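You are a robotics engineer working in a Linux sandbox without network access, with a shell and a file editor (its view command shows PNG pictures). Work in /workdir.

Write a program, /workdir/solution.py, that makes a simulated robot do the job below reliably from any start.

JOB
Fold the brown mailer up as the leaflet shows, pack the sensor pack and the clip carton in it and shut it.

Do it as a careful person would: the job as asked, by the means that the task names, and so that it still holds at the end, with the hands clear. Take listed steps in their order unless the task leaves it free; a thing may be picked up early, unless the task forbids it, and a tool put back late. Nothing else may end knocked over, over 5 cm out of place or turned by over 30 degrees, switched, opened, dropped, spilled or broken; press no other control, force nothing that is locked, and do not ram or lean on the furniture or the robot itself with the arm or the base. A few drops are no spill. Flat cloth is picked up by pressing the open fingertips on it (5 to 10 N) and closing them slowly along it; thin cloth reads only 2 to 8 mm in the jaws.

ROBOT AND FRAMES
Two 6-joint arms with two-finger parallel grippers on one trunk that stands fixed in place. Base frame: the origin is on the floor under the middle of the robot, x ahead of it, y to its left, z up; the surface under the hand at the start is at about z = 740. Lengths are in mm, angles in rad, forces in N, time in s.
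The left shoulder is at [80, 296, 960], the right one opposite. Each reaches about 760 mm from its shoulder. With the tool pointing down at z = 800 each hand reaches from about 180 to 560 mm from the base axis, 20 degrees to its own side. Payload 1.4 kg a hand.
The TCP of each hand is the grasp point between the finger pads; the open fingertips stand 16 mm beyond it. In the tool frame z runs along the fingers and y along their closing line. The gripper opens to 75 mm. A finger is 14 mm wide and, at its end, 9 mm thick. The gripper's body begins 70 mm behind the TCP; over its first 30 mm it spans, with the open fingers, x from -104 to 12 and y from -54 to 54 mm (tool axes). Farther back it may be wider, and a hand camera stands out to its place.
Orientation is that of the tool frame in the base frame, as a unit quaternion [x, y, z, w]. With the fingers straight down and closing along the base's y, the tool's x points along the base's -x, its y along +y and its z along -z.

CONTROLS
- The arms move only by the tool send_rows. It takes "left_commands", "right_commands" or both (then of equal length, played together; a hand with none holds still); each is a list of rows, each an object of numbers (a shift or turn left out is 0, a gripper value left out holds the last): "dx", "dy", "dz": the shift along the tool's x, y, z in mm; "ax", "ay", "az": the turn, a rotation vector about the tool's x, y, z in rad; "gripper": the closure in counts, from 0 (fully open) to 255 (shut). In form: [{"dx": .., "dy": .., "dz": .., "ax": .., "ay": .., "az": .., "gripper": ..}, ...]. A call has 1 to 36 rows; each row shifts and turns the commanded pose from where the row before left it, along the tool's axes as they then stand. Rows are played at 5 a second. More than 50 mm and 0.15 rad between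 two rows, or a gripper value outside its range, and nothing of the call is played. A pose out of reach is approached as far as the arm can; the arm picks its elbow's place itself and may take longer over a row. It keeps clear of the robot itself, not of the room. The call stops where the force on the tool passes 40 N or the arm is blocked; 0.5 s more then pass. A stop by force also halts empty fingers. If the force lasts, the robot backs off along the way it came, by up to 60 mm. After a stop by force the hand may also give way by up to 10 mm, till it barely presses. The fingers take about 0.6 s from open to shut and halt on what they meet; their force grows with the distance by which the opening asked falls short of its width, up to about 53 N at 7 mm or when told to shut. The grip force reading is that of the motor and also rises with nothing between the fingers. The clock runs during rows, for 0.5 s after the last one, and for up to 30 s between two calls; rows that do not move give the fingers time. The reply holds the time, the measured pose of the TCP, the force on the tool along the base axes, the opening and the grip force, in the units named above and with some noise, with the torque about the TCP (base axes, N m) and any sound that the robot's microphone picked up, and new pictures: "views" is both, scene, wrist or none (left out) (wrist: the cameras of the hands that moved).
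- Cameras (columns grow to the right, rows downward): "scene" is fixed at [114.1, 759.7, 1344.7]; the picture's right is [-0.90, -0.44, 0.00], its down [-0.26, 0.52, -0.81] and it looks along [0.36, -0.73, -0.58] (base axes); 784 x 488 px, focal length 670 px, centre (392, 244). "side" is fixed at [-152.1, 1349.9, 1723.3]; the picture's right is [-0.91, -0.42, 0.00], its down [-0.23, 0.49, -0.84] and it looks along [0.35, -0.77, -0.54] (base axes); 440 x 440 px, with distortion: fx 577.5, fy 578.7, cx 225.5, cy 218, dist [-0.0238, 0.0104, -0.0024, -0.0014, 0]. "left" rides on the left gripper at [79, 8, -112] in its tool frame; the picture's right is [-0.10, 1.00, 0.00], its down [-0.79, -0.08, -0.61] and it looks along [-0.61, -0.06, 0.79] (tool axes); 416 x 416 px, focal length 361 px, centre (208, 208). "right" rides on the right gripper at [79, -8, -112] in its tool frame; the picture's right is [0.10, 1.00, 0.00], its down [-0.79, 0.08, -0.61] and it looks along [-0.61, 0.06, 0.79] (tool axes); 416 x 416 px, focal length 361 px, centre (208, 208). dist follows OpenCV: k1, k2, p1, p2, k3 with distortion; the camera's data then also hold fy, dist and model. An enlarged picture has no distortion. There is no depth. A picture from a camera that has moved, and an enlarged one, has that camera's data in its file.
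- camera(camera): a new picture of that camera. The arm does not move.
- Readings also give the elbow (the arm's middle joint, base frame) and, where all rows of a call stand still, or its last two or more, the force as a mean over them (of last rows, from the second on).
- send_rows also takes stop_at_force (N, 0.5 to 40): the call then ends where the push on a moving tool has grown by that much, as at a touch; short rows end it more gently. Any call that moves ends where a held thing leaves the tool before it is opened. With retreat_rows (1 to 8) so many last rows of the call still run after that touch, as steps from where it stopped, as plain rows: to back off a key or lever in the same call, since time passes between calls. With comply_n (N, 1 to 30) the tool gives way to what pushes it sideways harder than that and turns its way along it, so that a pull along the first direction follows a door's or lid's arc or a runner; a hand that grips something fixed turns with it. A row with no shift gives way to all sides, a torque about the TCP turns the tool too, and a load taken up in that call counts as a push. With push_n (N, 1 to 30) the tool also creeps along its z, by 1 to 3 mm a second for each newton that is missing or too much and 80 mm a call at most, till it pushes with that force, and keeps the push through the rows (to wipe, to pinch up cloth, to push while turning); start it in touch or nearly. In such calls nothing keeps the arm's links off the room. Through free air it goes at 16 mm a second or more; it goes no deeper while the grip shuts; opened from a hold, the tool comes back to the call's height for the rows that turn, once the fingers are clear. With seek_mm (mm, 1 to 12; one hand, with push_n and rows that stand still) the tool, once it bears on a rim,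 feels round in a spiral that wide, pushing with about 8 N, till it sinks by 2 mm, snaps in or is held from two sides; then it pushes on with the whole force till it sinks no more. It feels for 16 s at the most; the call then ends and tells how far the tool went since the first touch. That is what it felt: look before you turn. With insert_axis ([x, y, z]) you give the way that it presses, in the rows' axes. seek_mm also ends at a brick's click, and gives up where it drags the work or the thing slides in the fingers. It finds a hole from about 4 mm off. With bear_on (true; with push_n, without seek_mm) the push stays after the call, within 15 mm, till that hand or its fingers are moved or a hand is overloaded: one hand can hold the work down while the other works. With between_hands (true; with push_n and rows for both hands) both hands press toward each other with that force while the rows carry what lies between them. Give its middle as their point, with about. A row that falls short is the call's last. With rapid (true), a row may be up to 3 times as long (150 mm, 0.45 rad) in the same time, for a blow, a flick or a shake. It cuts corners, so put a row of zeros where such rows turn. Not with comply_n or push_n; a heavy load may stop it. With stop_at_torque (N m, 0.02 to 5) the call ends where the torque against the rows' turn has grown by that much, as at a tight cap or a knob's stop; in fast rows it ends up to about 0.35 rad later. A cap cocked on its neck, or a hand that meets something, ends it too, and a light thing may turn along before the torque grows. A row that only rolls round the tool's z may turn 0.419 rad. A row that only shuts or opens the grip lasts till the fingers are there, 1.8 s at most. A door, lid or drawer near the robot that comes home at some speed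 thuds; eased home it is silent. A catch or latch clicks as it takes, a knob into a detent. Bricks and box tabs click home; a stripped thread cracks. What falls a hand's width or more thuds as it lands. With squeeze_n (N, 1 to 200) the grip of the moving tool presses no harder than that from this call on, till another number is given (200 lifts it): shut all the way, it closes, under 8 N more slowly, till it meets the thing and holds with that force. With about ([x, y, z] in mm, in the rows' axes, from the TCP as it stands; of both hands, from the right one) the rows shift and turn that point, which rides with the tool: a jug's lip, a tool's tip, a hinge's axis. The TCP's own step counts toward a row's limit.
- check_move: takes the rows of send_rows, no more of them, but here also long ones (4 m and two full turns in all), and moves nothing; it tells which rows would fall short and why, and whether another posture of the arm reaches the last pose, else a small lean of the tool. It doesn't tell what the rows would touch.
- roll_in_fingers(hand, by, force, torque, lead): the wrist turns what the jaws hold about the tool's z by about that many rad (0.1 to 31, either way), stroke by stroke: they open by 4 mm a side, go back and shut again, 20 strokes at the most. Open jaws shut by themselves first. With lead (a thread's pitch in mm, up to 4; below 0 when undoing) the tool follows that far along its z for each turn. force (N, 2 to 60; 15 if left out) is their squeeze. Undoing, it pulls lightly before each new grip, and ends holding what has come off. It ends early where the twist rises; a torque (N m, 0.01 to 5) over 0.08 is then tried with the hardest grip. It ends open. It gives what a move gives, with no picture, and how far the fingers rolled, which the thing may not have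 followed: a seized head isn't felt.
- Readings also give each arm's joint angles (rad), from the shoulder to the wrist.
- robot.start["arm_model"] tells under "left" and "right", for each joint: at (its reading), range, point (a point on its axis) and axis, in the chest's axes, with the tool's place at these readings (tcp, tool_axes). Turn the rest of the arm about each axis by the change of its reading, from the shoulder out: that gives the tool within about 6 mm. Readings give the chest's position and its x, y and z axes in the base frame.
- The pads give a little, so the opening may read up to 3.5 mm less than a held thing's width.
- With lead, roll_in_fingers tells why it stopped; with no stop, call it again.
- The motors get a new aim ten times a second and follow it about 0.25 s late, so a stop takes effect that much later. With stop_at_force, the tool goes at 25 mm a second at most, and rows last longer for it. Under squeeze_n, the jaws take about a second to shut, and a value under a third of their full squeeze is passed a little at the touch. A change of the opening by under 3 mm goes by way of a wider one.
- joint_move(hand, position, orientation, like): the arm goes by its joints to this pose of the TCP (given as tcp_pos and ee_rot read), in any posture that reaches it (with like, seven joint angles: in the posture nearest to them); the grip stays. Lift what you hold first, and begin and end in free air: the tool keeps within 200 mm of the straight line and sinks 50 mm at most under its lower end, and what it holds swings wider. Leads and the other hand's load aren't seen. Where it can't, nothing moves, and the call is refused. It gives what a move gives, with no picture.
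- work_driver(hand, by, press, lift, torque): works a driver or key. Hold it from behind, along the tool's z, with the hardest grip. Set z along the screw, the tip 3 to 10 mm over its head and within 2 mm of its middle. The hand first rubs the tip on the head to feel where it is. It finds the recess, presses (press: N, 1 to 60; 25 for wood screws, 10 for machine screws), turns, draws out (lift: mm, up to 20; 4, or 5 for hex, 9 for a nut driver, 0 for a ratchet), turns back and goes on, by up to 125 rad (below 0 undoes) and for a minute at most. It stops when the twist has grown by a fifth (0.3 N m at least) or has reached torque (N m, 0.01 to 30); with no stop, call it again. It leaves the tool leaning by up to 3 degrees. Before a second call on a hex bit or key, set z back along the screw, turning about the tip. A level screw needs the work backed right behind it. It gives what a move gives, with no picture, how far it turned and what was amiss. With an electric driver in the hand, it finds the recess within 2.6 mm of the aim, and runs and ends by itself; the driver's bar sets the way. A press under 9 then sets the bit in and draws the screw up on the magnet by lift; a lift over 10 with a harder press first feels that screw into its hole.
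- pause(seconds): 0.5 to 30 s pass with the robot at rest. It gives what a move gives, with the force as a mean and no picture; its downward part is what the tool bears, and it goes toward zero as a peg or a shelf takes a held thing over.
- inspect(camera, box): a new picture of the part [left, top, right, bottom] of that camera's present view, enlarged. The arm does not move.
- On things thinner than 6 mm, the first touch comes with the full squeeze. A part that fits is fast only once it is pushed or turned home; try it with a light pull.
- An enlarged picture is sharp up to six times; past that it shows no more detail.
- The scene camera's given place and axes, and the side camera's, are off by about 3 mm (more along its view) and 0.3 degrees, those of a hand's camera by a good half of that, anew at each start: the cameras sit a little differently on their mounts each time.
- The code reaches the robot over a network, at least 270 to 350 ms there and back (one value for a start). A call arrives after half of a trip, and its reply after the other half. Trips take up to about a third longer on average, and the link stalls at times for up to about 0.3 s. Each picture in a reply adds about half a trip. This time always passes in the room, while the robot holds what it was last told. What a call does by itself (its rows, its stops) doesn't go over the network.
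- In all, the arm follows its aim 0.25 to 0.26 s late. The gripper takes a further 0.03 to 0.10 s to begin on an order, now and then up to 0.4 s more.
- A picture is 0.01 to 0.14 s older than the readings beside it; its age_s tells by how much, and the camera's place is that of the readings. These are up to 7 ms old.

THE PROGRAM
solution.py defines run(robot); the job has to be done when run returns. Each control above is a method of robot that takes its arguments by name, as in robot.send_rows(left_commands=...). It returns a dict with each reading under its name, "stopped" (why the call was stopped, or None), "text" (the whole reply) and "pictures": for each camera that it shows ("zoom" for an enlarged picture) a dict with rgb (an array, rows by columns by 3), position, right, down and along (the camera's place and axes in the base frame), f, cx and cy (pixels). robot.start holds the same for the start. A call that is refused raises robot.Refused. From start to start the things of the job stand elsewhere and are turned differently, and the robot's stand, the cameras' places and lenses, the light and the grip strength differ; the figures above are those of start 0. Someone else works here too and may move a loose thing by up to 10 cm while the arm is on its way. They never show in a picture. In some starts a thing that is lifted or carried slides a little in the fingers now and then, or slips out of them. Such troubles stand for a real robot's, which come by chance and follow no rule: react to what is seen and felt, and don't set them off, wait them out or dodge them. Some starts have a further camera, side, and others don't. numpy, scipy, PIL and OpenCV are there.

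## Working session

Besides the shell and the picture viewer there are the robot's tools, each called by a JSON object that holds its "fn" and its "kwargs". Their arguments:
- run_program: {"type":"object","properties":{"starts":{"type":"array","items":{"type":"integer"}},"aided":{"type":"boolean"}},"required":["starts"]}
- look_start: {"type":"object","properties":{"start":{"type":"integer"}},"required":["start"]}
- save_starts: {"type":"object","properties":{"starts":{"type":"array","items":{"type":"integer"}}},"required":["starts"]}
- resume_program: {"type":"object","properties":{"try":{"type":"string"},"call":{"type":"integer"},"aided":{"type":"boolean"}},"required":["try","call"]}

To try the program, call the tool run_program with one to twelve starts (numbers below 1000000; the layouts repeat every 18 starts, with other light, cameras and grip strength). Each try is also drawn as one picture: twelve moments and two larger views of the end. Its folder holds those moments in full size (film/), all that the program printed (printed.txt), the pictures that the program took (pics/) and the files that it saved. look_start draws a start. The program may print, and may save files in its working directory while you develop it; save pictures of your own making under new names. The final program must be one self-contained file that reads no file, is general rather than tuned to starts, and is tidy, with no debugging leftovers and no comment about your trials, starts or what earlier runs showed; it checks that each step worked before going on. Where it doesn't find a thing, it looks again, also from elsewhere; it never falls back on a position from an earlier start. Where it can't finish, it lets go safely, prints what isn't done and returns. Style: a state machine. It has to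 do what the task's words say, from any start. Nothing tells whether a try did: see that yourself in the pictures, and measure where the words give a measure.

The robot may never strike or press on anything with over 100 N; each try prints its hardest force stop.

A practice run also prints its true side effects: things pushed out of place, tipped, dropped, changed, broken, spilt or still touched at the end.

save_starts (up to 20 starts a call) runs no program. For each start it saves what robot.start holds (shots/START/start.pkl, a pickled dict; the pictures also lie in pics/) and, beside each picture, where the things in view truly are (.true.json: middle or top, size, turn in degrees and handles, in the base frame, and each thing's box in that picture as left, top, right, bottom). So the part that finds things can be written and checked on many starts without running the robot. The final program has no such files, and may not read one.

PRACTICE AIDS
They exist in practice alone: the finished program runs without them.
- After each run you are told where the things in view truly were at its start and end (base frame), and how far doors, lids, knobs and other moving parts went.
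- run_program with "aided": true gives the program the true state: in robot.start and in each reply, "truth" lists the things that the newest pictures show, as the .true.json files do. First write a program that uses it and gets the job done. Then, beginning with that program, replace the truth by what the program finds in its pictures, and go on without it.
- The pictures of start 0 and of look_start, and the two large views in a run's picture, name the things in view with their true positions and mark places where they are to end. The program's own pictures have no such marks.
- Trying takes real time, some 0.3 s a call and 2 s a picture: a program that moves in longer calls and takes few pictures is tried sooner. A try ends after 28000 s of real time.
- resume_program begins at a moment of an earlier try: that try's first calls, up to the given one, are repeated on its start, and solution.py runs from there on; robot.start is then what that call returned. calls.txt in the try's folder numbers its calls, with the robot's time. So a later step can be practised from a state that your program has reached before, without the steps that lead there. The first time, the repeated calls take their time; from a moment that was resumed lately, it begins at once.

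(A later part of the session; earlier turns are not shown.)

```bash
cd /workdir; cat src/f_job.py
```

```text
# ---------------------------------------------------------------- the job

PLATFORM = (165.0, 865.0)
TRUNK = [(0, 0, z) for z in range(900, 1400, 50)] + [(60, 300, 910), (60, -300, 910), (70, 300, 960), (70, -300, 960)]
PACKING_PLACE, SHUTTING_PLACE = Placed((420, 0), -90), Placed((396, 0), -90)
SEARCH_SPOTS = [(400, 350), (400, -330), (420, 0), (520, 200), (520, -200), (280, 200), (280, -200), (500, 480), (500, -450)]
WALLS = ('front', 'back', 'lid', 'tuck')
EARS = {side: ('back_ear' + side, 'front_ear' + side) for side in SIGN}
SIDE_WALL = {side: ('outer' + side, 'top' + side, 'inner' + side) for side in SIGN}


class Mover:
    """Gets the hands about without touching anything, and looks at the work."""

    def __init__(self, robot):
        self.hands = Hands(robot)
        self.eyes = Eyes(robot, self.hands)
        self.box, self.last_seen, self.items, self.load, self.contents = None, None, {}, {}, []
        self.depth, self.tabs, self.visits = 585.0, dict.fromkeys(SIGN, 0), Counter()

    def obstacles(self, *shapes):
        """Points of the items and of the card's raised parts, as it is and in these further shapes."""
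        card = [box.raised() for box in (self.box,) + shapes if box]
        return np.vstack([np.zeros((0, 3))] + card + [item_points(*item) for item in self.items.items()])

    def clearance(self, hand, way, opening=0.0, things=(), other=()):
        """How far (mm) an arm in this pose stays from the robot, the table, the leaflet, things and the other arm."""
        C, r = arm_balls(hand, way.tcp(), way.R, opening)
        off_tip = np.linalg.norm(C - way.tcp() - way.R @ TIP, axis=1) > 42 + opening / 5
        gaps = [(np.hypot(np.maximum(C[:, 0] - PLATFORM[0], 0), np.maximum(C[:, 2] - PLATFORM[1], 0)) - r).min(),
                (cdist(C[:-28], np.vstack([TRUNK, C[-7:]])).min(1) - r[:-28]).min() - 62,
                2 * (C[:, 2] - r - TABLE_Z)[off_tip].min(),
                (self.depth + 10 + 0.3 * (C[:, 2] - TABLE_Z) - C[:, 0] - r).min()]
        if len(things):
            gaps += [2 * tool_gap(way, opening, things), (cdist(C[-28:-7], things).min(1) - r[-28:-7]).min()]
            if hand in self.load:
                gaps.append(cdist(way.tcp() + self.load[hand] @ way.R.T, things).min())
        return min(gaps + [ball_gap((C, r), balls) - 5 for balls in other])

    def room(self, hand, way, *surroundings):
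        """The lesser of the clearance and of the way left to the joints' ends."""
        margin = 250 * self.hands.margin(hand, way)
        if margin < 0:
            return margin - 100
        return min(margin, self.clearance(hand, way, *surroundings)) + min(margin, 60) / 30 - 2

    def least_room(self, hand, ways, *surroundings):
        return min(self.room(hand, way, *surroundings) for way in ways)

    def lifted(self, hand, way, height, along):
        """A pose over this one, or back along the tool from it, leaning as far as the wrist needs to at that height."""
        back, radial = unit(UP - along * way.R[:, 2]), unit((way.tcp() - (60, 300 * SIDE[hand], 0)) * [1, 1, 0])
        tip = way.tcp() + way.R @ TIP
        tip = tip + max(0, TABLE_Z + height - tip[2]) / back[2] * back
        options = [(Way(tip, rot(np.radians(lean) * np.cross(radial, UP)) @ way.R), lean) for lean in (0, 12, 24, 36)]
        return best(options, lambda o: min(self.hands.margin(hand, o[0]), 0.03) - o[1] / 1000)[0][0]

    def travel(self, hand, way):
        """Brings a hand to a pose by the shortest route that, but for its ends, stays well clear of the work and the other arm."""
        hands = self.hands
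        if hands.margin(hand, way) < -0.1:
            raise Snag('the %s hand cannot reach there' % hand)
        start, other = hands.goal[hand].shifted(0), hands.goal[OTHER[hand]]
        around = hands.gap(hand), self.obstacles(), [arm_balls(OTHER[hand], other.tcp(), other.R, hands.gap(OTHER[hand]))]
        ends = [(w.tcp(), self.clearance(hand, w, *around)) for w in (start, way)]

        def spare(pose):
            wanted = min([35] + [gap + 0.25 * np.linalg.norm(pose.tcp() - p) for p, gap in ends])
            return self.clearance(hand, pose, *around) - wanted + 250 * min(0, hands.margin(hand, pose))

        found = []
        for height, along in [(0, 0)] + list(product((90, 130, 170, 210, 250), (0, 3))):
            route = [self.lifted(hand, w, height, along) for w in (start, way) if height] + [way]
            found.append((min(spare(w) for a, b in zip([start] + route, route) for w in joint_line(hand, a, b)), route))
            if found[-1][0] > -4:
                break
        score, route = max(found, key=lambda pair: pair[0])
        say('tight %s %.0f' % (hand, score), when=score < -14)
        hands.swing(hand, *route)

    def rest(self, *hands):
        for hand in hands or SIDE:
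            way = Way(np.array([300, 340 * SIDE[hand], 930.0]), DOWN)
            if np.linalg.norm(self.hands.goal[hand].tcp() - way.tcp()) > 20:
                self.travel(hand, way)

    def stand_by(self):
        """Both hands at rest, their fingers shut."""
        self.rest()
        if max(map(self.hands.gap, SIDE)) > 4:
            self.hands.grip(left=0, right=0)

    def rise(self, hand, by=70):
        goal = self.hands.goal[hand]
        self.hands.move(6, **{hand: [goal.shifted(0), goal.shifted(10 * UP)]})
        self.hands.move(25, **{hand: goal.shifted(by * UP)})

    def let_go(self, hand, opening=40):
        self.hands.grip(**{hand: opening})
        self.hands.move(12, **{hand: self.hands.goal[hand].backed(50)})
        self.rest(hand)

    def back_off(self):
        """Frees the hands from whatever they touch."""
        hands = self.hands
        for hand in SIDE:
            try:
                if hands.point(hand)[2] < TABLE_Z + 185:
                    hands.resync(hand)
                    hands.grip(**{hand: min(75, hands.gap(hand) + 14)})
                    self.rise(hand, max(25, TABLE_Z + 90 - hands.point(hand)[2]))
            except Snag as snag:
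                print('backing off:', snag)
        for hand in SIDE:
            try:
                self.rest(hand)
            except Snag as snag:
                print('backing off:', snag)

    def views_from(self, hand, ways):
        self.rest(OTHER[hand])
        views = []
        for way in ways:
            self.travel(hand, way)
            views += self.eyes.hand_views(hand)
        return views

    def views_of_mailer(self):
        """Pictures from both sides, from the front and from the fixed cameras."""
        self.stand_by()
        target, things, views = self.box.points().mean(0) + 25 * UP, self.obstacles(), []
        for hand, s in SIDE.items():
            ways = []
            for azimuth, distance in ((-80, 410), (-15, 380)):
                options = [(looking_at(target, tool(s * azimuth + turn, tilt), distance + more), abs(turn) / 3 + abs(tilt - 20) / 2 + more / 8)
                           for turn in (-25, 0, 25) for tilt in (10, 20, 35) for more in (0, 50)]
                (way, _), _ = best(options, lambda o: min(self.room(hand, o[0], 0, things), 45) - o[1])
                if self.room(hand, way, 0, things) > 8:
                    ways.append(way)
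            views += self.views_from(hand, ways)
        self.rest()
        return views + self.eyes.fixed_views()

    def locked(self, side):
        return self.tabs[side] >= 2 and self.box.angle['outer' + side] > 75

    def look(self, *panels):
        """Fits the mailer's place and the angles of these panels; if it is not where it should be, looks again where it seems to be."""
        for _ in range(3 * bool(self.box)):
            found, match = self.eyes.fit_mailer(self.views_of_mailer(), self.box, panels, self.last_seen)
            expected, self.box = found.near(self.box, 45, 20), found if match > 0.3 else self.box
            for side in filter(self.locked, SIGN):
                self.box = self.box.folded(**dict.fromkeys(SIDE_WALL[side] + EARS[side], 90))
            if match > 0.5:
                self.last_seen = self.box
                if expected:
                    return
            panels += WALLS
        if self.box and match < 0.5:
            raise Snag('the mailer is not seen clearly')

    def spot(self, name, views):
        supports = [place for other, place in self.items.items() if other != name] + [self.box] * len(self.contents)
        return self.eyes.spot_item(name, views, supports)

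    def overlook(self, hand, target):
        """A pose from which the hand's camera looks steeply down on a place."""
        things = self.obstacles()
        options = [(looking_at(target, tool(azimuth, tilt), 340), tilt) for azimuth in range(-90, 91, 30) for tilt in (-15, 0, 15, 30)]
        return best(options, lambda o: min(self.room(hand, o[0], 75, things), 40) - o[1] / 3)[0][0]

    def find(self, name):
        """Looks for an item where it was last seen, and then all over the table."""
        last = [self.items.pop(name).centre] if name in self.items else []
        for spot in last + [np.array([x, y, TABLE_Z]) for x, y in SEARCH_SPOTS]:
            hand = 'left' if spot[1] > 0 else 'right'
            self.hands.grip(**{hand: 75})
            place = self.spot(name, self.views_from(hand, [self.overlook(hand, spot)]))
            if place:
                self.items[name] = place
                return place
        raise Snag('the %s is nowhere to be seen' % name)

    def survey(self):
        """Finds the flat blank and the items, and measures the arms' offsets on the blank's outline."""
        hands, eyes = self.hands, self.eyes
        views = eyes.fixed_views()
        for hand, s in SIDE.items():
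            views += self.views_from(hand, [looking_at((420, y, TABLE_Z), tool(azimuth * s, 5), 400) for y, azimuth in ((300 * s, 0), (50 + 30 * s, -45))])
        box = search_table(views, Mailer((0, 0), 0))[0]
        eyes.calibrate(views, box, (45, 35, 25, 16, 10, 6, 4))
        self.depth = max(self.depth, box.points()[:, 0].max() + 15)
        close = [view for hand in SIDE for view in self.views_from(hand, self.calibration_ways(hand, box))]
        quality = eyes.calibrate(views + close, box, (16, 10, 6, 4, 3, 3))
        say('quality %.2f' % quality)
        if quality < 0.4:
            raise Snag('the blank is not seen clearly')
        self.box = self.last_seen = box
        for name in ITEM_SIZE:
            place = self.spot(name, views)
            if place:
                self.items[name] = place
            self.depth = max(self.depth, self.find(name).centre[0] + 60)

    def calibration_ways(self, hand, box, count=10):
        """Poses that show the blank to the hand's camera, as unlike each other as can be."""
        options = []
        for k, (azimuth, tilt, roll) in enumerate(product(range(-150, 151, 30), (5, 25, 45), range(-135, 181, 45))):
            way = looking_at(box.at(0, 40), tool(azimuth, tilt, roll), (230, 330)[k % 2])
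            if way.p[2] > TABLE_Z + 0.55 * (230, 330)[k % 2] and way.tcp()[2] > TABLE_Z + 85 and self.room(hand, way) > 35:
                options.append(way)
        if not options:
            return []
        q = np.array([ik(hand, w.tcp(), w.R)[0] for w in options])
        chosen = [int(np.linalg.norm(q - q.mean(0), axis=1).argmin())]
        while len(chosen) < min(count, len(options)):
            chosen.append(int(cdist(q, q[chosen]).min(1).argmax()))
        return [options[i] for i in sorted(chosen, key=lambda i: q[i, 5])]


class Folder(Mover):
    """The steps of the job, one method each."""

    def touch_down(self, hand, way, force, height=70):
        """Sets the fingertips down from above and keeps them pressed; tells how much higher than expected they met something."""
        self.travel(hand, way.shifted(height * UP))
        self.hands.move(20, **{hand: way.shifted(18 * UP)})
        try:
            self.hands.move(5, settle=1, **{hand: [way.shifted(-3 * UP), way.shifted(-2 * UP, -force * UP)]})
        except Snag:
            self.hands.move(5, settle=1, **{hand: way.shifted(-2 * UP, -0.75 * force * UP)})
        return self.hands.point(hand, sole(way.R))[2] - (way.tcp() + way.R @ sole(way.R))[2]

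    def holding_way(self, hand, points, work, things):
        """The roomiest way to press on one of these points while the other hand goes through `work`, and its room."""
        other = [arm_balls(OTHER[hand], w.tcp(), w.R, w.opening or 0) for w in work]
        turns = [tool(azimuth, tilt, roll) for azimuth in range(-150, 151, 25) for tilt in (15, 30, 45) for roll in (-90, -45, 0, 45, 90)]
        way, _ = best((Way(p, R, at=sole(R)) for p in points for R in turns),
                      lambda w: min(40, self.room(hand, w, 0, things, other)) - 10 * w.R[2, 2])
        say('holder %.0f' % self.room(hand, way, 0, things, other), when=self.room(hand, way, 0, things, other) < 15)
        return way, self.room(hand, way, 0, things, other)

    def pry(self, hand, flap, R, to, preload):
        """Raises the edge of a flat flap by friction, while the other hand holds the blank."""
        hands = self.hands
        level = self.touch_down(hand, flap.edge(R, 0, 12), 3, 50)
        flap.hinge = flap.hinge + np.clip(level, -3, 3) * UP
        hands.move(3, settle=1, **{hand: [flap.edge(R, 0, 0, 3, 3), flap.edge(R, 0, 0, 3, 5.5)]})
        say('edge %.1f' % level, hand)
        hands.move(2, **{hand: [flap.edge(R, 0, 0, 0, preload + 0.5), flap.edge(R, 500 / flap.length, 0, 0, preload)]})
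        hands.move(flap.length / 15, **{hand: [flap.edge(R, a, 0, 0, f) for a, f in np.linspace((12, preload), (to, 3), 5)]})
        say('pried', hand)
        hands.move(10, **{hand: hands.goal[hand].shifted(min(6.4 * flap.length ** 0.5, flap.length - 25) * flap.out)})
        hands.move(20, **{hand: hands.goal[hand].shifted(40 * UP)})
        self.rise(OTHER[hand])

    # ---- getting hold of the blank

    def front_plan(self, tilts, path, end):
        """The best hand, section of the front wall and tool for this path, the other hand's hold, and the room that they have."""
        box, things, plans = self.box, self.obstacles(self.box.folded(front=end)), []

        def score(hand, along, tilt, roll, skew):
            wall = Flap(box, 'front', along)
            ways = path(wall, wall.turn(tilt, roll, skew))
            digging = max(0, -wall.out @ compliance(hand, ways[0]) @ UP) * (tilt < 0)
            room = self.least_room(hand, ways, 0, things[things[:, 2] < TABLE_Z + 18] if not box.angle['front'] else ())
            return min(room, 35) - 20 * digging - abs(tilt - tilts[0]) / 4 - abs(skew) / 4 - abs(along) / 20

        for hand in SIDE:
            (along, *turn), room = best(product((-55, -35, 35, 55), tilts, (90, -90), (-20, 0, 20)), lambda o: score(hand, *o))
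            if room > 0:
                wall = Flap(box, 'front', along)
                points = [box.at(x, y, 2) for x in (-50, 0, 50) for y in ((-10, 0) if end < 90 else (0, 12))]
< truncated lines 275-712 >
...hands, self.box
        lid, slide = box.angle['lid'], SHUTTING_PLACE.centre - box.centre

        def grasps(lid, right, left, u=1.0):
            shape = box.moved(box.centre + u * slide, box.yaw + u * wrap(SHUTTING_PLACE.yaw - box.yaw)).folded(lid=lid, wingR=right, wingL=left)
            return {hand: wing_grasp(shape, side).shifted(0, -0.6 * u * UP) for side, hand in HAND_AT.items()}

        def through(*marks):
            steps = [grasps(*m) for a, b in zip(marks, marks[1:]) for m in np.linspace(a, b, int(np.abs(np.subtract(a, b)).max() / 12) + 2)[1:]]
            hands.move(7, settle=1, **{hand: [step[hand] for step in steps] for hand in SIDE})

        wings = np.array([box.angle['wingR'], box.angle['wingL']])
        held = np.clip(wings, np.interp(lid, (-45, 0), (42, 0)), np.interp(lid, (0, 40), (50, 5)))
        first = {hand: replace(way, p=grasps(lid, *(wings + held) / 2, 0)[hand].p) for hand, way in grasps(lid, *held, 0).items()}
        hands.grip(left=68, right=68)
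        for hand, way in first.items():
            self.travel(hand, way.backed(55))
        hands.move(10, settle=1, **first)
        hands.grip(30, left=0, right=0)
        say('pinched', 'left')
        upright, aside = (0, 25, 25, 1), (-15, 30, 30, 1)
        through((lid, *held, 0), upright)
        if abs(lid) > 14:
            bent = (42, 0, 0, 1) if lid < 0 else (-42, 42, 42, 1)
            through(upright, bent)
            say('bent', 'left')
            hands.wait(2)
            through(bent, upright)
        for over, back in (((-15, 122, 30, 1), aside), ((-15, 30, 122, 1), (-3, 52, 56, 1))):
            through(aside, over)
            say('over', 'right')
            hands.wait(6)
            through(over, back)
        self.box = box.moved(SHUTTING_PLACE.centre, SHUTTING_PLACE.yaw).folded(lid=-3, wingR=60, wingL=60)
        hands.grip(left=40, right=40)
        hands.move(12, **{hand: hands.goal[hand].backed(50) for hand in SIDE})

    def fold_tuck(self):
        """Pinches the tuck flap of the upright lid and turns it over, while the other hand holds the box down by its load."""
        hands, box = self.hands, self.box

        def grasp(lid, fold, lean, load=1.0):
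            shape = box.folded(lid=lid, tuck=fold)
            turn = rot(np.radians(box.angle['back'] - 90 + lid + fold) * box.way(1, 0))
            return Way(shape.on('tuck', 20 + (lean - 45) / 3, 233), turn @ leaning(box, lean, 0, 90), -load * fold / 90 * shape.normal('lid'))

        lid, fold = box.angle['lid'], box.angle['tuck']
        marks = [(np.interp(a, (fold, 85), (lid, -28)), a) for a in np.linspace(fold, 114, 10)]
        lean, _ = best((45, 50, 55, 65), lambda lean: min(
            self.least_room('right', [grasp(*marks[0], lean).backed(45)] + [grasp(*m, lean) for m in marks]), 15) - lean / 10)
        start, ways = grasp(lid, fold, lean, 0), [grasp(*m, lean) for m in marks[1:]]
        points = [box.at(x, -8, 36) for x in (-20, 0)]
        self.touch_down('left', self.holding_way('left', points, [start] + ways[::2], self.box.raised())[0], 7)
        hands.grip(right=50)
        self.travel('right', start.backed(45))
        hands.move(10, settle=1, right=start)
        hands.grip(30, right=0)
        hands.move(8, settle=1, right=ways)
        say('over %s' % lean, 'right')
        hands.wait(10)
        hands.move(8, settle=1, right=[grasp(-14, 88, lean, 0), grasp(0, 66, lean, 0)])
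        self.box = box.folded(lid=0, tuck=60)
        self.let_go('right')
        self.rise('left', 60)

    def lower_lid(self):
        """Each hand straddles a corner of the lid, keeps the wing in with one finger and brings the lid down with the other.

        Once the wings are between the side walls, one hand presses the lid down till its crease gives."""
        hands, box = self.hands, self.box

        def corner(side, lid, wing, slide, opening=42):
            s, shape = SIGN[side], box.folded(lid=lid, **{'wing' + side: wing})
            R, normal = leaning(box, 45 * s, 0, -s * np.interp(lid, (3, 60), (45, 22))), shape.normal('wing' + side)
            push = 0.045 * max(0, wing - box.angle['wing' + side]) * normal + 0.015 * (lid - box.angle['lid']) * unit(shape.normal('lid') - UP)
            at = 7 * np.tanh(8 * normal @ R[:, 0]), -s * (21 + (opening - 42) / 8), 16
            return Way(shape.on('wing' + side, s * 107, 180, 0) - box.way(0, slide), R, push, at, opening)

        def top(lid, force):
            return on_face(box.folded(lid=lid), 'lid', -28, 182, leaning(box, -45, -8), force).shifted(box.way(0, -8), force * box.folded(lid=lid).normal('lid'))

        def release(hand):
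            hands.grip(**{hand: 60})
            hands.move(10, **{hand: hands.goal[hand].backed(55)})
            hands.grip(**{hand: 0})

        rest = box.angle['lid']
        first = {hand: corner(side, rest, box.angle['wing' + side], 0, 62) for side, hand in HAND_AT.items()}
        hands.grip(left=62, right=62)
        for hand, way in first.items():
            self.travel(hand, way.backed(60))
        hands.move(10, settle=1, **first)
        marks = [(max(lid, rest), *more) for lid, *more in ((rest, 80, 0), (5, 100, 2), (20, 107, 6), (40, 110, 8), (60, 108, 8))]
        hands.move(5, settle=1, **{hand: [corner(side, *m) for m in marks] for side, hand in HAND_AT.items()})
        say('lowered', 'left')
        self.box = box.folded(lid=60, wingR=88, wingL=88)
        release('left')
        hands.move(12, left=top(58, 0).shifted(box.way(0, 12, 22)))
        hands.move(5, settle=1, left=top(58, 1.2))
        release('right')
        self.rest('right')
        hands.move(4, settle=2, left=[top(72, 2), top(86, 2.5)])
        say('pressed', 'left')
        hands.wait(10)
        self.rise('left', 90)

    def tuck_in(self):
        """One hand stands behind the box while the other pushes the tuck flap in behind the front wall."""
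        hands, box = self.hands, self.box
        R, rest, lid = leaning(box, 25, 12, 90), box.angle['tuck'], box.angle['lid']

        def tuck(lid, fold, closing=0.0):
            shape = box.folded(lid=lid, tuck=fold)
            point, creases = shape.on('tuck', 0, 252, 0), [shape.on('lid', 0, y) for y in (111.4, 216.2)]
            return Way(point, R, linkage_push(point, creases, (closing, 2 * (fold - rest)), box.way(1, 0)), support(R, box.way(0, 1, -1)))

        stop = on_face(box, 'back', 0, 98, leaning(box, -38, -12, -90), 0).shifted(box.way(0, 2))
        self.travel('left', stop.shifted(box.way(-30, 15, 35)))
        hands.move(10, settle=1, left=[stop.shifted(box.way(0, 12)), stop])
        self.travel('right', tuck(lid, rest).backed(35))
        hands.move(8, settle=1, right=tuck(lid, rest))
        hands.move(4, settle=1, left=[stop.shifted(0, box.way(0, -push)) for push in (1, 2, 2.5)],
                   right=[tuck(lid - 2, max(rest, 72)), tuck(56, 90, -30), tuck(56, 106)])
        say('over', 'right')
        hands.move(4, settle=1, right=[tuck(66, 108, 60), tuck(73, 106, 80)])
        say('in', 'right')
        hands.move(6, left=stop.shifted(box.way(0, 10)), right=hands.goal['right'].shifted(box.way(0, -20, 10)))
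        hands.move(15, left=stop.shifted(box.way(-40, 15, 45)), right=hands.goal['right'].shifted(box.way(20, -25, 70)))
        self.box = box.folded(lid=73, tuck=94)

    def press_lid(self):
        """Presses the lid down flush with the walls."""
        hands, box = self.hands, self.box

        def top(lid, force):
            return on_face(box.folded(lid=lid), 'lid', 0, 200, leaning(box, 15, 15, 90), force)

        self.travel('right', top(box.angle['lid'], 0).shifted(25 * UP))
        flush = 180 - box.angle['back']
        hands.move(4, settle=2, right=[top(box.angle['lid'], 0), top(flush - 7, 3), top(flush, 4)])
        say('shut', 'right')
        hands.wait(10)
        self.rise('right')
        self.box = box.folded(lid=flush, tuck=84)

    def square_box(self):
        """Squeezes the shut box between the hands, which stands its back wall upright."""
        hands, box = self.hands, self.box

        def walls(back, force, off=0.0):
            ways = {'left': on_face(box.folded(back=back), 'back', 0, 97, leaning(box, -38, -12, -90), force),
                    'right': on_face(box, 'front', 0, -95, leaning(box, 38, 12, 90), force)}
            return {hand: way.shifted(box.way(0, SIDE[hand] * off), way.push) for hand, way in ways.items()}

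        for hand, way in walls(box.angle['back'], 0, 14).items():
            self.travel(hand, way.backed(45))
            hands.move(12, **{hand: way})
        for back, force in ((box.angle['back'], 0), (91, 2), (91, 4.5)):
            hands.move(4, settle=1, **walls(back, force))
        say('squeezed', 'right')
        hands.wait(3)
        hands.move(4, **walls(88, 0))
        hands.move(6, **walls(88, 0, 12))
        hands.move(15, **{hand: hands.goal[hand].backed(60) for hand in SIDE})
        self.box = box.folded(back=91, lid=91, tuck=88)


class Job(Folder):
    """The state machine: a state is a step and the looks at its result, and what they show decides the next."""

    TRIES = 6

    def __init__(self, robot):
        super().__init__(robot)
        self.stage = 0
        see_front, see_walls = partial(self.look, 'front'), partial(self.look, *WALLS, 'back_earR', 'back_earL')
        see_sides = partial(self.look, *WALLS, *EARS['R'], *EARS['L'], *SIDE_WALL['R'], *SIDE_WALL['L'])
        see_lid, see_wings = partial(self.look, *WALLS), partial(self.look, *WALLS, 'wingR', 'wingL')
        self.states = {
            'survey': (self.survey,),
            'pry front wall': (self.pry_front, see_front),
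            'raise front wall': (self.raise_front, see_front),
            'carry to fold': (lambda: self.carry(self.folding_place()), see_front),
            'fold back wall': (self.fold_back_wall, see_walls),
            'lean lid back': (self.lean_lid_back, see_walls),
            'fold front wall': (self.fold_front_wall, see_walls),
            'carry to pack': (partial(self.carry, PACKING_PLACE), see_walls),
            'fold wings': (self.fold_wings, see_wings),
            'fold tuck': (self.fold_tuck, see_wings),
            'lower lid': (self.lower_lid, see_wings),
            'tuck in': (self.tuck_in, see_lid),
            'press lid': (self.press_lid, see_lid),
            'square box': (self.square_box, see_lid),
        }
        for side in SIGN:
            self.states.update({
                'fold ears ' + side: (partial(self.fold_ears, side), see_sides),
                'square walls ' + side: (partial(self.square_walls, side), see_sides),
                'pry side ' + side: (partial(self.pry_side, side), see_sides),
                'roll side ' + side: (partial(self.roll_side, side), see_sides),
            })
        for name in ITEM_SIZE:
            self.states.update({
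                'park ' + name: (partial(self.park, name), self.look),
                'pack ' + name: (partial(self.pack, name), see_lid, partial(self.note_packed, name)),
            })
        self.stages = [('the table is not surveyed and cleared', self.next_to_clear),
                       ('the front and back walls are not up', self.next_for_walls),
                       ('the side walls are not locked', self.next_for_sides),
                       ('the items are not packed', self.next_to_pack),
                       ('the lid is not shut', self.next_to_shut)]

    def next_to_clear(self):
        if not self.box or len(self.items) < len(ITEM_SIZE) and not self.visits['park sensor pack'] + self.visits['park clip carton']:
            return 'survey'
        for name in ITEM_SIZE:
            place = self.items.get(name)
            if not place or abs(place.centre[1]) < 385 or cdist(item_points(name, place), self.box.points()).min() < 30:
                return 'park ' + name

    def next_for_walls(self):
        angle = self.box.angle
        if angle['front'] < 9:
            return 'pry front wall'
        if angle['back'] < 50:
            if angle['front'] < 35:
                return 'raise front wall'
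            return 'fold back wall' if self.box.near(self.folding_place(), 16, 7) else 'carry to fold'
        if angle['lid'] > -25:
            return 'lean lid back'
        if angle['front'] < 74 and not self.visits['carry to pack']:
            return 'fold front wall'
        if not self.box.near(PACKING_PLACE, 14, 5):
            return 'carry to pack'

    def astray(self):
        return not self.box.near(PACKING_PLACE, 28, 9)

    def next_for_sides(self):
        angle = self.box.angle
        open_sides = [side for side in SIGN if not self.locked(side)]
        if self.astray():
            return 'carry to pack'
        for side in open_sides:
            if min(angle[ear] for ear in EARS[side]) < (80 if self.visits['fold ears ' + side] < 2 else 70):
                return 'fold ears ' + side
        for side in open_sides:
            if min(angle['front'], angle['back']) < 81 and angle['outer' + side] < 30 and self.visits['square walls ' + side] < 2:
                return 'square walls ' + side
        for side in open_sides:
            return ('pry side ' if sum(angle[panel] for panel in SIDE_WALL[side]) < 9 else 'roll side ') + side

    def next_to_pack(self):
        for name in ITEM_SIZE:
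            if name not in self.contents:
                return 'carry to pack' if self.astray() else 'pack ' + name

    def next_to_shut(self):
        angle = self.box.angle
        if angle['lid'] < 15 and not self.box.near(SHUTTING_PLACE, 55, 12):
            return 'carry to pack'
        if min(angle['wingR'], angle['wingL']) < (48 if angle['tuck'] < 40 else 43) or angle['lid'] < -22 or angle['lid'] < 15 and not self.box.near(SHUTTING_PLACE, 24, 8):
            return 'fold wings'
        if angle['tuck'] < 40:
            return 'fold tuck'
        if angle['lid'] < 45:
            return 'lower lid'
        if angle['tuck'] < 74:
            return 'tuck in'
        if angle['lid'] + angle['back'] < 175:
            return 'press lid'
        if angle['back'] < 87.5 and self.visits['square box'] < 2:
            return 'square box'

    def next_state(self):
            state = self.stages[self.stage][1]()
            if state:
                return state
            self.stage += 1

    def run(self):
        state = self.next_state()
        while state and self.visits[state] < self.TRIES:
            self.visits[state] += 1
            mark(state)
            for action in (self.stand_by, *self.states[state]):
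                try:
                    action()
                except Snag as snag:
                    print('%s: %s' % (state, snag))
                    self.back_off()
            state = self.next_state()
        self.back_off()
        for undone, _ in self.stages[self.stage:]:
            print('Not done:', undone)


def run(robot):
    Job(robot).run()
```

```bash
cd /workdir; sed -n 272,500p src/f_job.py
```

```text
            if room > 0:
                wall = Flap(box, 'front', along)
                points = [box.at(x, y, 2) for x in (-50, 0, 50) for y in ((-10, 0) if end < 90 else (0, 12))]
                hold, hold_room = self.holding_way(OTHER[hand], points, path(wall, wall.turn(*turn)), things)
                plans.append((min(room, hold_room), hand, wall, wall.turn(*turn), hold))
                say('plan %s %s %s %.0f %.0f' % (hand, along, turn, room, hold_room))
        return max(plans, key=lambda plan: plan[0], default=(-99,) * 5)

    def prying_plan(self):
        return self.front_plan((-8, -18), lambda wall, R: [wall.edge(R, 0, 12), wall.edge(R, 52), wall.edge(R, 52, 30).shifted(40 * UP)], 52)

    def raising_plan(self):
        return self.front_plan((35, 18, 0), lambda wall, R: [wall.face(R, 20, 42).shifted(15 * wall.out)] + wall.arc(R, 20, 118, 42)[::3], 118)

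    def pry_front(self):
        room, hand, wall, R, hold = self.prying_plan()
        if min(room, self.raising_plan()[0]) < 12:
            return self.drag_blank()
        self.touch_down(OTHER[hand], hold, 11)
        self.pry(hand, wall, R, 52, (3, 4.2, 5)[self.visits['pry front wall'] % 3])
        self.box = self.box.folded(front=20)

    def raise_front(self):
        """Folds the front wall so far that it stays up as a handle."""
        room, hand, wall, R, hold = self.raising_plan()
        if room < 0:
            return self.drag_blank()
        hands, start = self.hands, wall.face(R, wall.rest, 42, 0)
        self.touch_down(OTHER[hand], hold, 10)
        self.travel(hand, start.shifted(18 * wall.out + 45 * UP))
        hands.move(10, **{hand: start.shifted(12 * wall.out)})
        hands.move(4, settle=1, **{hand: wall.arc(R, wall.rest, 118, 42)})
        say('118', hand)
        hands.move(8, **{hand: wall.arc(R, 118, 55, 44, 0)})
        hands.move(15, **{hand: hands.goal[hand].shifted(15 * wall.out + 60 * UP)})
        self.box = self.box.folded(front=58)
        self.rise(OTHER[hand])

    def drag_blank(self):
        """Pushes the flat blank by an edge, so that its front wall comes where the hands have room."""
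        box, things, options = self.box, self.obstacles(), []
        if box.angle['back'] > 50:
            raise Snag('the mailer lies out of reach')
        flat, middle = box.points(), box.points().mean(0)
        for name in ('innerR', 'innerL', 'wingR', 'wingL', 'tuck'):
            for point, normal in zip(*rim(PANELS[name][3], 20)):
                p, d = box.at(*point[:2]), -box.way(*normal)
                if cdist([p - 22 * d], flat).min() < 19:
                    continue
                spin = np.cross(p - middle, d)[2] / 130 ** 2
                shift = 90 / (1 + (130 * spin) ** 2)
                after = box.moved(middle + shift * d + rot_z(shift * spin) @ (box.centre - middle), box.yaw + np.degrees(shift * spin))
                edge = after.at(0, -111)
                cost = np.hypot(edge[0] - 400, max(0, abs(edge[1]) - 250)) + 5 * max(0, after.points()[:, 0].max() + 10 - self.depth)
                options += [(hand, Way(p, R, at=support(R, d)), d, after, cost)
                            for hand in SIDE for R in (tool(heading(d), tilt, roll) for tilt in (-8, 5) for roll in (90, -90))]

        def score(option):
            hand, way, d, _, cost = option
            room = self.least_room(hand, [way.shifted(-14 * d), way.shifted(90 * d)], 0, things)
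            return 10 * min(room - 25, 0) - 200 * max(0, d @ compliance(hand, way) @ UP) - cost

        (hand, way, d, after, _), _ = best(options, score)
        self.touch_down(hand, way.shifted(-14 * d), 3, 50)
        self.hands.move(4, settle=1, **{hand: [way.shifted(s * d, 2.5 * d - 3 * UP) for s in (0, 90)]})
        say('dragged', hand)
        self.hands.move(6, **{hand: way.shifted(80 * d + 6 * UP)})
        self.rise(hand)
        self.box = after

    def wall_opening(self):
        """How wide the fingers open for the front wall; once the side walls hold it, less will do."""
        return 30 if max(self.tabs.values()) else 55

    def pinch_front(self, hand, x, roll, skew):
        """Takes hold of the raised front wall and sets it upright."""
        hands, box, opening = self.hands, self.box, self.wall_opening()

        def grasp(lean):
            way = wall_grasp(box, x, roll, skew, 0, lean)
            return way.shifted(box.way(0, 1) * (box.local(box.on('front', x, -93))[1] - box.local(way.tcp())[1]))

        lean = np.clip(box.angle['front'] - 90, -25, 10)
        share, _ = best((1, 0.5, 0), lambda u: min(self.least_room(hand, [grasp(u * lean), grasp(u * lean).backed(55)], opening), 12) + u)
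        way = grasp(share * lean)
        hands.grip(**{hand: opening})
        self.travel(hand, way.backed(55))
        hands.move(10, settle=1, **{hand: way})
        hands.grip(30, **{hand: 0})
        hands.move(8, **{hand: wall_grasp(box, x, roll, skew)})
        say('pinched', hand)

    def carry(self, goal):
        """Takes the mailer by its front wall toward the goal, as far as a wrist allows, keeping it off the leaflet."""
        box, places = self.box, []
        for u in np.linspace(0, 1, 11):
            place = box.moved(box.centre + u * (goal.centre - box.centre), box.yaw + u * wrap(goal.yaw - box.yaw))
            x, _, z = place.points().T
            over = (x - (z - TABLE_Z) / 2).max() + 12 - self.depth if 0 < u < 1 else 0
            places.append(place.moved(place.centre - [max(over, 0), 0, 0], place.yaw))
        things = self.obstacles()
        behind = box.local(things)[:, 1]

        def reach(plan):
            hand, *grasp = plan
            rooms = [self.least_room(hand, [w, w.backed(55)], 40) for w in (wall_grasp(place, *grasp) for place in places)]
            first = (self.clearance(hand, wall_grasp(box, *grasp), self.wall_opening(), things[behind > y]) + more for y, more in ((-35, 12), (60, -12)))
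            rooms = np.minimum.accumulate(rooms + [-99]).clip(max=min(first))
            count = (rooms > 15).sum()
            return count + np.clip(rooms[count - 1], 0, 50) / 60 + (30 - abs(grasp[2]) + abs(grasp[0])) / 500

        (hand, *grasp), count = best(product(SIDE, (-40, 0, 40), (0, 180), (-15, 0, 15, 30)), reach)
        say('carry %s %s %.1f' % (hand, grasp, count))
        if count < 2:
            return self.drag_blank()
        ways = [wall_grasp(place, *grasp) for place in places[:int(count)]]
        self.pinch_front(hand, *grasp)
        self.hands.move(12, settle=2, **{hand: [w.shifted(3 * UP) for w in ways] + ways[-1:]})
        self.box = places[int(count) - 1].folded(front=max(box.angle['front'], 65))
        self.let_go(hand, self.wall_opening() - 15)

    # ---- the front and back walls, with the lid lying to one side

    def folding_place(self):
        s = -1 if abs(self.box.yaw) < 90 else 1
        return Placed((np.clip(self.depth - 215, 378, 392), 135 * s), 90 + 90 * s)

    def hands_at_walls(self):
        """The hands on the side of the front wall and of the lid, and the roll that points their fingers ahead."""
        return ('right', 'left', 0) if abs(self.box.yaw) < 90 else ('left', 'right', 180)

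    def fold_back_wall(self):
        """Holds the back wall down and swings the base up against it."""
        hands, box, (hand, holder, roll) = self.hands, self.box, self.hands_at_walls()

        def arc(start, end, load=1.0):
            ways = []
            for a in np.linspace(start, end, int(abs(end - start) / 10) + 2):
                ray, normal = (box.way(0, -np.cos(np.radians(t)), np.sin(np.radians(t))) for t in (a, a + 90))
                push = 0.022 * a * normal - np.interp(a, (30, 85, 110, 150), (0, 7.5, 7.5, 3.5)) * ray
                ways.append(wall_grasp(box, 0, roll, 35, a, 25 * max(0, a - 85) / 63).shifted(0, load * push))
            return ways

        upright = np.array([box.at(x, 53.5 + z / 8, z) for x in range(-200, 201, 10) for z in range(5, 110, 10)])
        hold, _ = self.holding_way(holder, [box.at(x, 85, 2) for x in (-40, 0, 40)], arc(0, 95)[::2], upright)
        self.pinch_front(hand, 0, roll, 35)
        self.touch_down(holder, hold, 10)
        hands.move(8, settle=1, **{hand: arc(0, 95)})
        say(95, hand)
        self.rise(holder, 15)
        hands.move(20, **{holder: hands.goal[holder].shifted(box.way(0, 120, 30))})
        self.rest(holder)
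        hands.move(6, settle=1, **{hand: arc(95, 148)})
        say(148, hand)
        hands.wait(3)
        hands.move(8, settle=1, **{hand: arc(148, 70, 0.5)})
        hands.move(8, settle=1, **{hand: arc(70, 0, 0) + [wall_grasp(box, 0, roll, 35, 0, 25).shifted(0, -2 * UP)]})
        hands.move(8, settle=1, **{hand: wall_grasp(box, 0, roll, 35, 0, -15)})
        self.box = box.folded(back=68, front=55)
        self.let_go(hand)

    def lean_lid_back(self):
        """Creases the lid backward, out of the hands' way, and with it pushes the back wall far past the upright."""
        hands, box, (holder, hand, roll) = self.hands, self.box, self.hands_at_walls()

        def grasp(back, lid, *moments):
            shape = box.folded(back=back, lid=lid)
            turn, crease = rot(np.radians(-min(42, 90 - back - lid)) * box.way(1, 0)), shape.on('lid', 0, 216.2)
            push = linkage_push(crease, [shape.on('back', 0, y) for y in (53.5, 111.4)], moments, box.way(1, 0))
            return Way(crease + 14 * turn @ UP, turn @ tool(box.yaw + roll, 35), push)

        def through(*marks):
            return [grasp(*m) for a, b in zip(marks, marks[1:]) for m in np.linspace(a, b, 4)[1:]]

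        back, lid = box.angle['back'], box.angle['lid']
        start = grasp(back, lid, 0, 0)
        fold = through((back, lid, 0, 0), (back - 8, min(lid, 0) - 10, -30, -25), (back + 12, -45, 20, -55),
                       (115, -72, 100, -80), (140, -80, 150, -85), (158, -84, 260, -90))
        hold, _ = self.holding_way(holder, [box.at(x, -32, 2) for x in (-50, 0, 50)], fold[::2], self.obstacles(box.folded(back=158, lid=-84)))
        self.touch_down(holder, hold, 10)
        hands.grip(**{hand: 55})
        self.travel(hand, start.backed(70))
        hands.move(12, settle=1, **{hand: start})
        hands.grip(30, **{hand: 0})
        say('tuck', hand)
        hands.move(5, settle=1, **{hand: fold})
        say('down', hand)
        hands.wait(8)
        hands.move(8, settle=1, **{hand: through((158, -84, 100, -50), (120, -70, 50, -40), (86, -44, 0, 0))})
        self.box = box.folded(back=83, lid=-43, back_earR=-19, back_earL=-19)
        self.let_go(hand)
        self.rise(holder)

    def fold_front_wall(self):
        """Folds the front wall so far past the upright that it springs back to it."""
        hands, box, (hand, holder, _) = self.hands, self.box, self.hands_at_walls()
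        wall = Flap(box, 'front', -35 * SIDE[hand])
        R, _ = best((wall.turn(45, roll) for roll in (90, -90)), lambda R: self.least_room(hand, wall.arc(R, 45, 150, 44)))
        points = [box.at(x * SIDE[hand], y, 2) for x in (60, 40) for y in (0, 10)]
        hold, _ = self.holding_way(holder, points, wall.arc(R, 45, 120, 44)[::2], self.obstacles(box.folded(front=120)))
        self.touch_down(holder, hold, 9)
        start = wall.face(R, wall.rest, 44, 0)
        self.travel(hand, start.shifted(40 * wall.out + 30 * UP))
        hands.move(12, **{hand: start.shifted(10 * wall.out)})
        hands.move(5, settle=1, **{hand: wall.arc(R, wall.rest, 125, 44, 1, 0.3)})
        self.rise(holder, 100)
        self.rest(holder)
        hands.move(4, settle=1, **{hand: [wall.face(R, a, r, 1, 0.6) for a, r in ((135, 42), (150, 38))]})
        hands.move(4, settle=1, **{hand: hands.goal[hand].shifted(0, -7 * UP)})
        say('front', hand)
        hands.wait(8)
        hands.move(6, **{hand: wall.arc(R, 150, 80, 44, 0)})
        hands.move(12, **{hand: hands.goal[hand].shifted(30 * wall.out + 50 * UP)})
        self.box = box.folded(front=86)

    # ---- the ears and the side walls, with the lid away from the robot

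    def fold_ears(self, side):
        """Folds the ears of one side so far round that they spring back to the side's crease.

        The other hand presses on the base with open fingers, which also keep the walls from leaning in."""
        hands, box, hand, s = self.hands, self.box, HAND_AT[side], SIGN[side]
        R = tool(box.yaw + 90 + 90 * s, 46)

        def contact(ear, angle, radius, off=0.0):
            normal = ear.ray(angle + 90)
            push = (not off) * 0.7 * ear.moment(angle) / radius * normal
            return Way(ear.hinge + radius * ear.ray(angle) - (1 + off) * normal, R, push, support(R, normal))
```

```bash
cd /workdir; sed -n 500,715p src/f_job.py
```

```text
        hands.grip(**{OTHER[hand]: 69})
        self.touch_down(OTHER[hand], Way(box.at(-45 * s, 0, 2), tool(box.yaw + 90 - 90 * s, 25), at=(7, 0, 16)), 9)
        for wall, along in (('back', -15), ('front', 15)):
            name = wall + '_ear' + side
            if box.angle[name] > 82:
                continue
            first, ear = (Flap(shape, name, along) for shape in (box, box.folded(**{wall: 85})))
            start = contact(first, first.rest, 44, 12)
            start = start.shifted(max(0, TABLE_Z + 13 - (start.tcp() + R @ sole(R))[2]) * UP)
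            self.travel(hand, start.shifted(box.way(35 * s, 0, 25)))
            hands.move(15, **{hand: [start.shifted(box.way(30 * s, 0, 0)), start]})
            sweep = [contact(ear, a, np.interp(a, (0, 80), (42, 31))) for a in np.linspace(ear.rest, 158, 13)]
            hands.move(6, settle=1, **{hand: sweep})
            say('ear', hand)
            hands.wait(9)
            hands.move(8, **{hand: [contact(ear, a, 31, 0.1) for a in (140, 120, 100, 80)] + [contact(ear, 70, 31, 8)]})
            hands.move(20, **{hand: hands.goal[hand].shifted(box.way(45 * s, 0, 45))})
            self.box = self.box.folded(**{name: 90})
        self.rise(OTHER[hand], 90)

    def press_ear(self, side, wall, R):
        """Presses an ear down onto the base, which stands its wall upright."""
        box, hand, d = self.box, HAND_AT[side], 1 if wall == 'back' else -1
        ways = [Way(box.folded(**{wall: angle}).on(wall + '_ear' + side, SIGN[side] * 121, d * 100.5), R, -force * UP, (-7 * d, 0, 16))
                for angle, force in zip(np.linspace(box.angle[wall], 92, 4), (0, 1.5, 2.5, 4))]
        self.travel(hand, ways[0].shifted(30 * UP))
        self.hands.move(5, settle=2, **{hand: ways})
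        say(wall, hand)

    def release_ear(self, hand, wall):
        self.hands.move(5, **{hand: [self.hands.goal[hand].shifted(self.box.way(0, y if wall == 'back' else -y, z)) for y, z in ((3, 3), (8, 19))]})
        self.hands.move(15, **{hand: self.hands.goal[hand].shifted(30 * UP)})
        self.box = self.box.folded(**{wall: 85})

    def square_walls(self, side):
        for wall in ('back', 'front'):
            if self.box.angle[wall] < 85:
                self.press_ear(side, wall, leaning(self.box, 0, 0))
                self.release_ear(HAND_AT[side], wall)

    def hold_base(self, side, work):
        holder = OTHER[HAND_AT[side]]
        points = [self.box.at(SIGN[side] * x, 0, 2) for x in (-10, -30)]
        self.touch_down(holder, self.holding_way(holder, points, work, self.obstacles())[0], 11)

    def pry_side(self, side):
        panel = Flap(self.box, 'inner' + side)
        R = panel.turn(-8, -90 * SIGN[side])
        self.hold_base(side, [panel.edge(R, 0, 12), panel.edge(R, 62)])
        self.pry(HAND_AT[side], panel, R, 62, (4, 3)[self.visits['pry side ' + side] % 2])
        self.box = self.box.folded(**{'top' + side: 14, 'inner' + side: 6})

    def roll_side(self, side):
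        """Rolls a side panel over the ears and locks it; if its tabs do not take, lets it spring back clear of the fingers."""
        hands, hand, heard = self.hands, HAND_AT[side], self.hands.clicks
        if self.box.angle['outer' + side] < 75:
            self.tabs[side] = 0
        try:
            self.curl_side(side)
            self.seat_tabs(hand, heard + 2 - self.tabs[side])
        finally:
            self.tabs[side] += hands.clicks - heard
            if self.tabs[side] < 2 and hands.point(hand)[2] < TABLE_Z + 70:
                hands.grip(**{hand: 75})
                hands.move(6, **{hand: hands.goal[hand].shifted(self.box.way(20 * SIGN[side], 0, 4))})
            if not self.tabs[side] and self.box.angle['outer' + side] > 75:
                self.box = self.box.folded(**dict(zip(SIDE_WALL[side], (50, 57, 56))))
            self.rise(hand, 80)
        if hands.point(OTHER[hand])[2] < TABLE_Z + 70:
            self.release_ear(OTHER[hand], 'back')

    def curl_side(self, side):
        """Pushes the side panel up and over, till the fingers stand astride the double wall.

        The other hand holds the base at first, and then keeps the back wall upright by its far ear."""
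        hands, box, hand, s, far = self.hands, self.box, HAND_AT[side], SIGN[side], 'RL'.replace(side, '')
        ways = [Way(box.at(78 * s, -8, 22), tool(box.yaw + 90, 12), opening=20)]
        if box.bend('inner' + side) > 150 and box.angle['outer' + side] > 75:
            hands.grip(**{hand: 44})
            self.travel(hand, ways[0].backed(60))
        else:
            ways = rolling_ways(box, side) + ways
            self.hold_base(side, ways[:-4])
            start = ways[0].shifted(box.way(8 * s, 0, 0))
            hands.grip(**{hand: start.opening})
            self.travel(hand, start.backed(45))
            hands.move(10, **{hand: start})
            hands.move(5, settle=1, **{hand: ways[:-4]})
            say('up', hand)
            self.rise(OTHER[hand], 90)
        ear, other = box.on('back_ear' + far, -s * 121, 100.5), [arm_balls(hand, w.tcp(), w.R, w.opening) for w in ways[-5:]]
        R, room = best((leaning(box, -s * lean, forward) for lean in (0, 10, 20) for forward in (0, 12)),
                       lambda R: min(self.room(OTHER[hand], Way(ear, R), 0, (), other), 30) - 30 * (1 + R[2, 2]))
        say('ear holder %.0f' % room)
        if box.angle['outer' + far] < 30 and room > 12:
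            self.press_ear(far, 'back', R)
        else:
            self.rest(OTHER[hand])
        for way in ways[-4:]:
            try:
                hands.move(4, **{hand: way})
            except Slip:
                hands.move(4, **{hand: way})
        say('over', hand)
        self.box = box.folded(**dict.fromkeys(SIDE_WALL[side], 90))

    def seat_tabs(self, hand, clicks):
        """Squeezes the double wall till its tabs stand over the slots, then drags the inner wall down till they have clicked."""
        hands, R = self.hands, self.hands.goal[hand].R
        for squeeze, push in ((8, 15), (11, 20), (5, 12)):
            hands.grip(45, **{hand: 0})
            grasp = Way(hands.point(hand), R)
            say('squeezed', hand)
            hands.grip(squeeze, **{hand: 0})
            try:
                hands.move(4, settle=2, **{hand: grasp.shifted(-3 * UP, -push * UP)})
            except Snag as snag:
                print('pushing the tabs home:', snag)
            hands.move(8, **{hand: Way(hands.point(hand), R)})
            hands.grip(**{hand: 20})
            hands.move(6, **{hand: grasp})
            if hands.clicks >= clicks:
                return

    # ---- the items

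    def move_item(self, name, goal):
        """Takes an item across its width and lays it down at the goal."""
        hands, width, place = self.hands, ITEM_SIZE[name][1], self.items[name]

        def grasp(place, flip, tilt):
            R = tool(place.yaw + flip, tilt)
            return Way(place.at(0, 0, 7), R, at=(sole(R)[0], 0, 16))

        def hover(way):
            return way.shifted(70 * UP + 30 * way.R[:, 0] * [1, 1, 0])

        def score(option):
            hand, flip, end_flip, tilt = option
            take, leave = grasp(place, flip, tilt), grasp(goal, end_flip, tilt)
            rooms = (self.least_room(hand, [take, take.shifted(70 * UP), hover(take)], 75, things),
                     self.least_room(hand, [leave, leave.shifted(78 * UP)], width + 7, things))
            return min(*rooms, 25) - abs(tilt) / 10

        things = np.vstack([self.box.raised()] + [item_points(*item) for item in self.items.items() if item[0] != name])
        (hand, flip, end_flip, tilt), room = best(product(SIDE, (0, 180), (0, 180), (0, 8, 18, 30, -15, -28)), score)
        say('pick %s %s %.0f' % (hand, tilt, room))
        self.rest(OTHER[hand])
        hands.grip(**{hand: 75})
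        for _ in range(3):
            self.travel(hand, hover(grasp(place, flip, tilt)))
            seen = self.spot(name, self.eyes.hand_views(hand))
            if not seen:
                raise Snag('the %s is no longer where it was' % name)
            flip += 180 * (abs(wrap(seen.yaw - place.yaw)) > 90)
            still, place = seen.near(place, 20, 15, 180), seen
            self.items[name] = place
            if still:
                break
        take, leave = grasp(place, flip, tilt), grasp(goal, end_flip, tilt).shifted(2 * UP)
        hands.move(14, settle=1, **{hand: [take.shifted(40 * UP), take]})
        if hands.point(hand, take.at)[2] > take.p[2] + 6:
            raise Snag('the fingers came down on the %s' % name)
        hands.grip(15, **{hand: 0})
        say('held', hand)
        if abs(hands.gap(hand) - width) > 7:
            raise Snag('the fingers missed the %s' % name)
        self.load[hand] = (item_points(name, self.items.pop(name)) - 17 * UP - take.tcp()) @ take.R
        try:
            hands.move(20, **{hand: take.shifted(70 * UP)})
            self.travel(hand, leave.shifted(76 * UP))
            if abs(hands.gap(hand) - width) > 7:
                raise Snag('the %s slipped out' % name)
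        except Snag:
            if hands.gap(hand) > width - 7 and hands.reply[hand + '_grip_force'] > 5:
                self.travel(hand, take.shifted(60 * UP))
                hands.move(12, **{hand: take})
            raise
        finally:
            del self.load[hand]
            self.items[name] = Placed(hands.point(hand), place.yaw)
        self.items[name] = goal
        hands.move(8, settle=2, **{hand: leave.shifted(66 * UP)})
        hands.move(10, settle=1, **{hand: leave})
        hands.grip(**{hand: width + 7})
        say('laid', hand)
        self.rise(hand, 76)

    def park(self, name):
        """Lays an item aside, clear of the blank and of the hands' work."""
        s = np.sign(self.find(name).centre[1])
        things = np.vstack([item_points(*item) for item in self.items.items() if item[0] != name] + [self.box.points()])
        spots = [Placed((x, s * y), 0) for x in (370, 410, 450, 490) for y in (410, 435, 460)]
        self.move_item(name, best(spots, lambda p: min(cdist(item_points(name, p), things).min(), 90) - np.hypot(*(p.centre[:2] - (410, 410 * s))) / 4)[0])
        self.find(name)

    def note_packed(self, name):
        """Looks whether the item lies in the box, clear of the places of the wings and the tuck flap."""
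        corners = self.box.local(item_points(name, self.find(name)))[:, :2]
        if (np.abs(corners - [0, 4]) < (65, 39.5)).all():
            self.contents.append(name)
            del self.items[name]

    def pack(self, name):
        self.find(name)
        self.move_item(name, Placed(self.box.at(0, 1), self.box.yaw, TABLE_Z + 2 + 17 * len(self.contents)))

    # ---- the lid

    def fold_wings(self):
        """Each hand pinches a wing; together they bend the lid upright, and then each in turn folds its wing far over."""
        hands, box = self.hands, self.box
        lid, slide = box.angle['lid'], SHUTTING_PLACE.centre - box.centre

        def grasps(lid, right, left, u=1.0):
```

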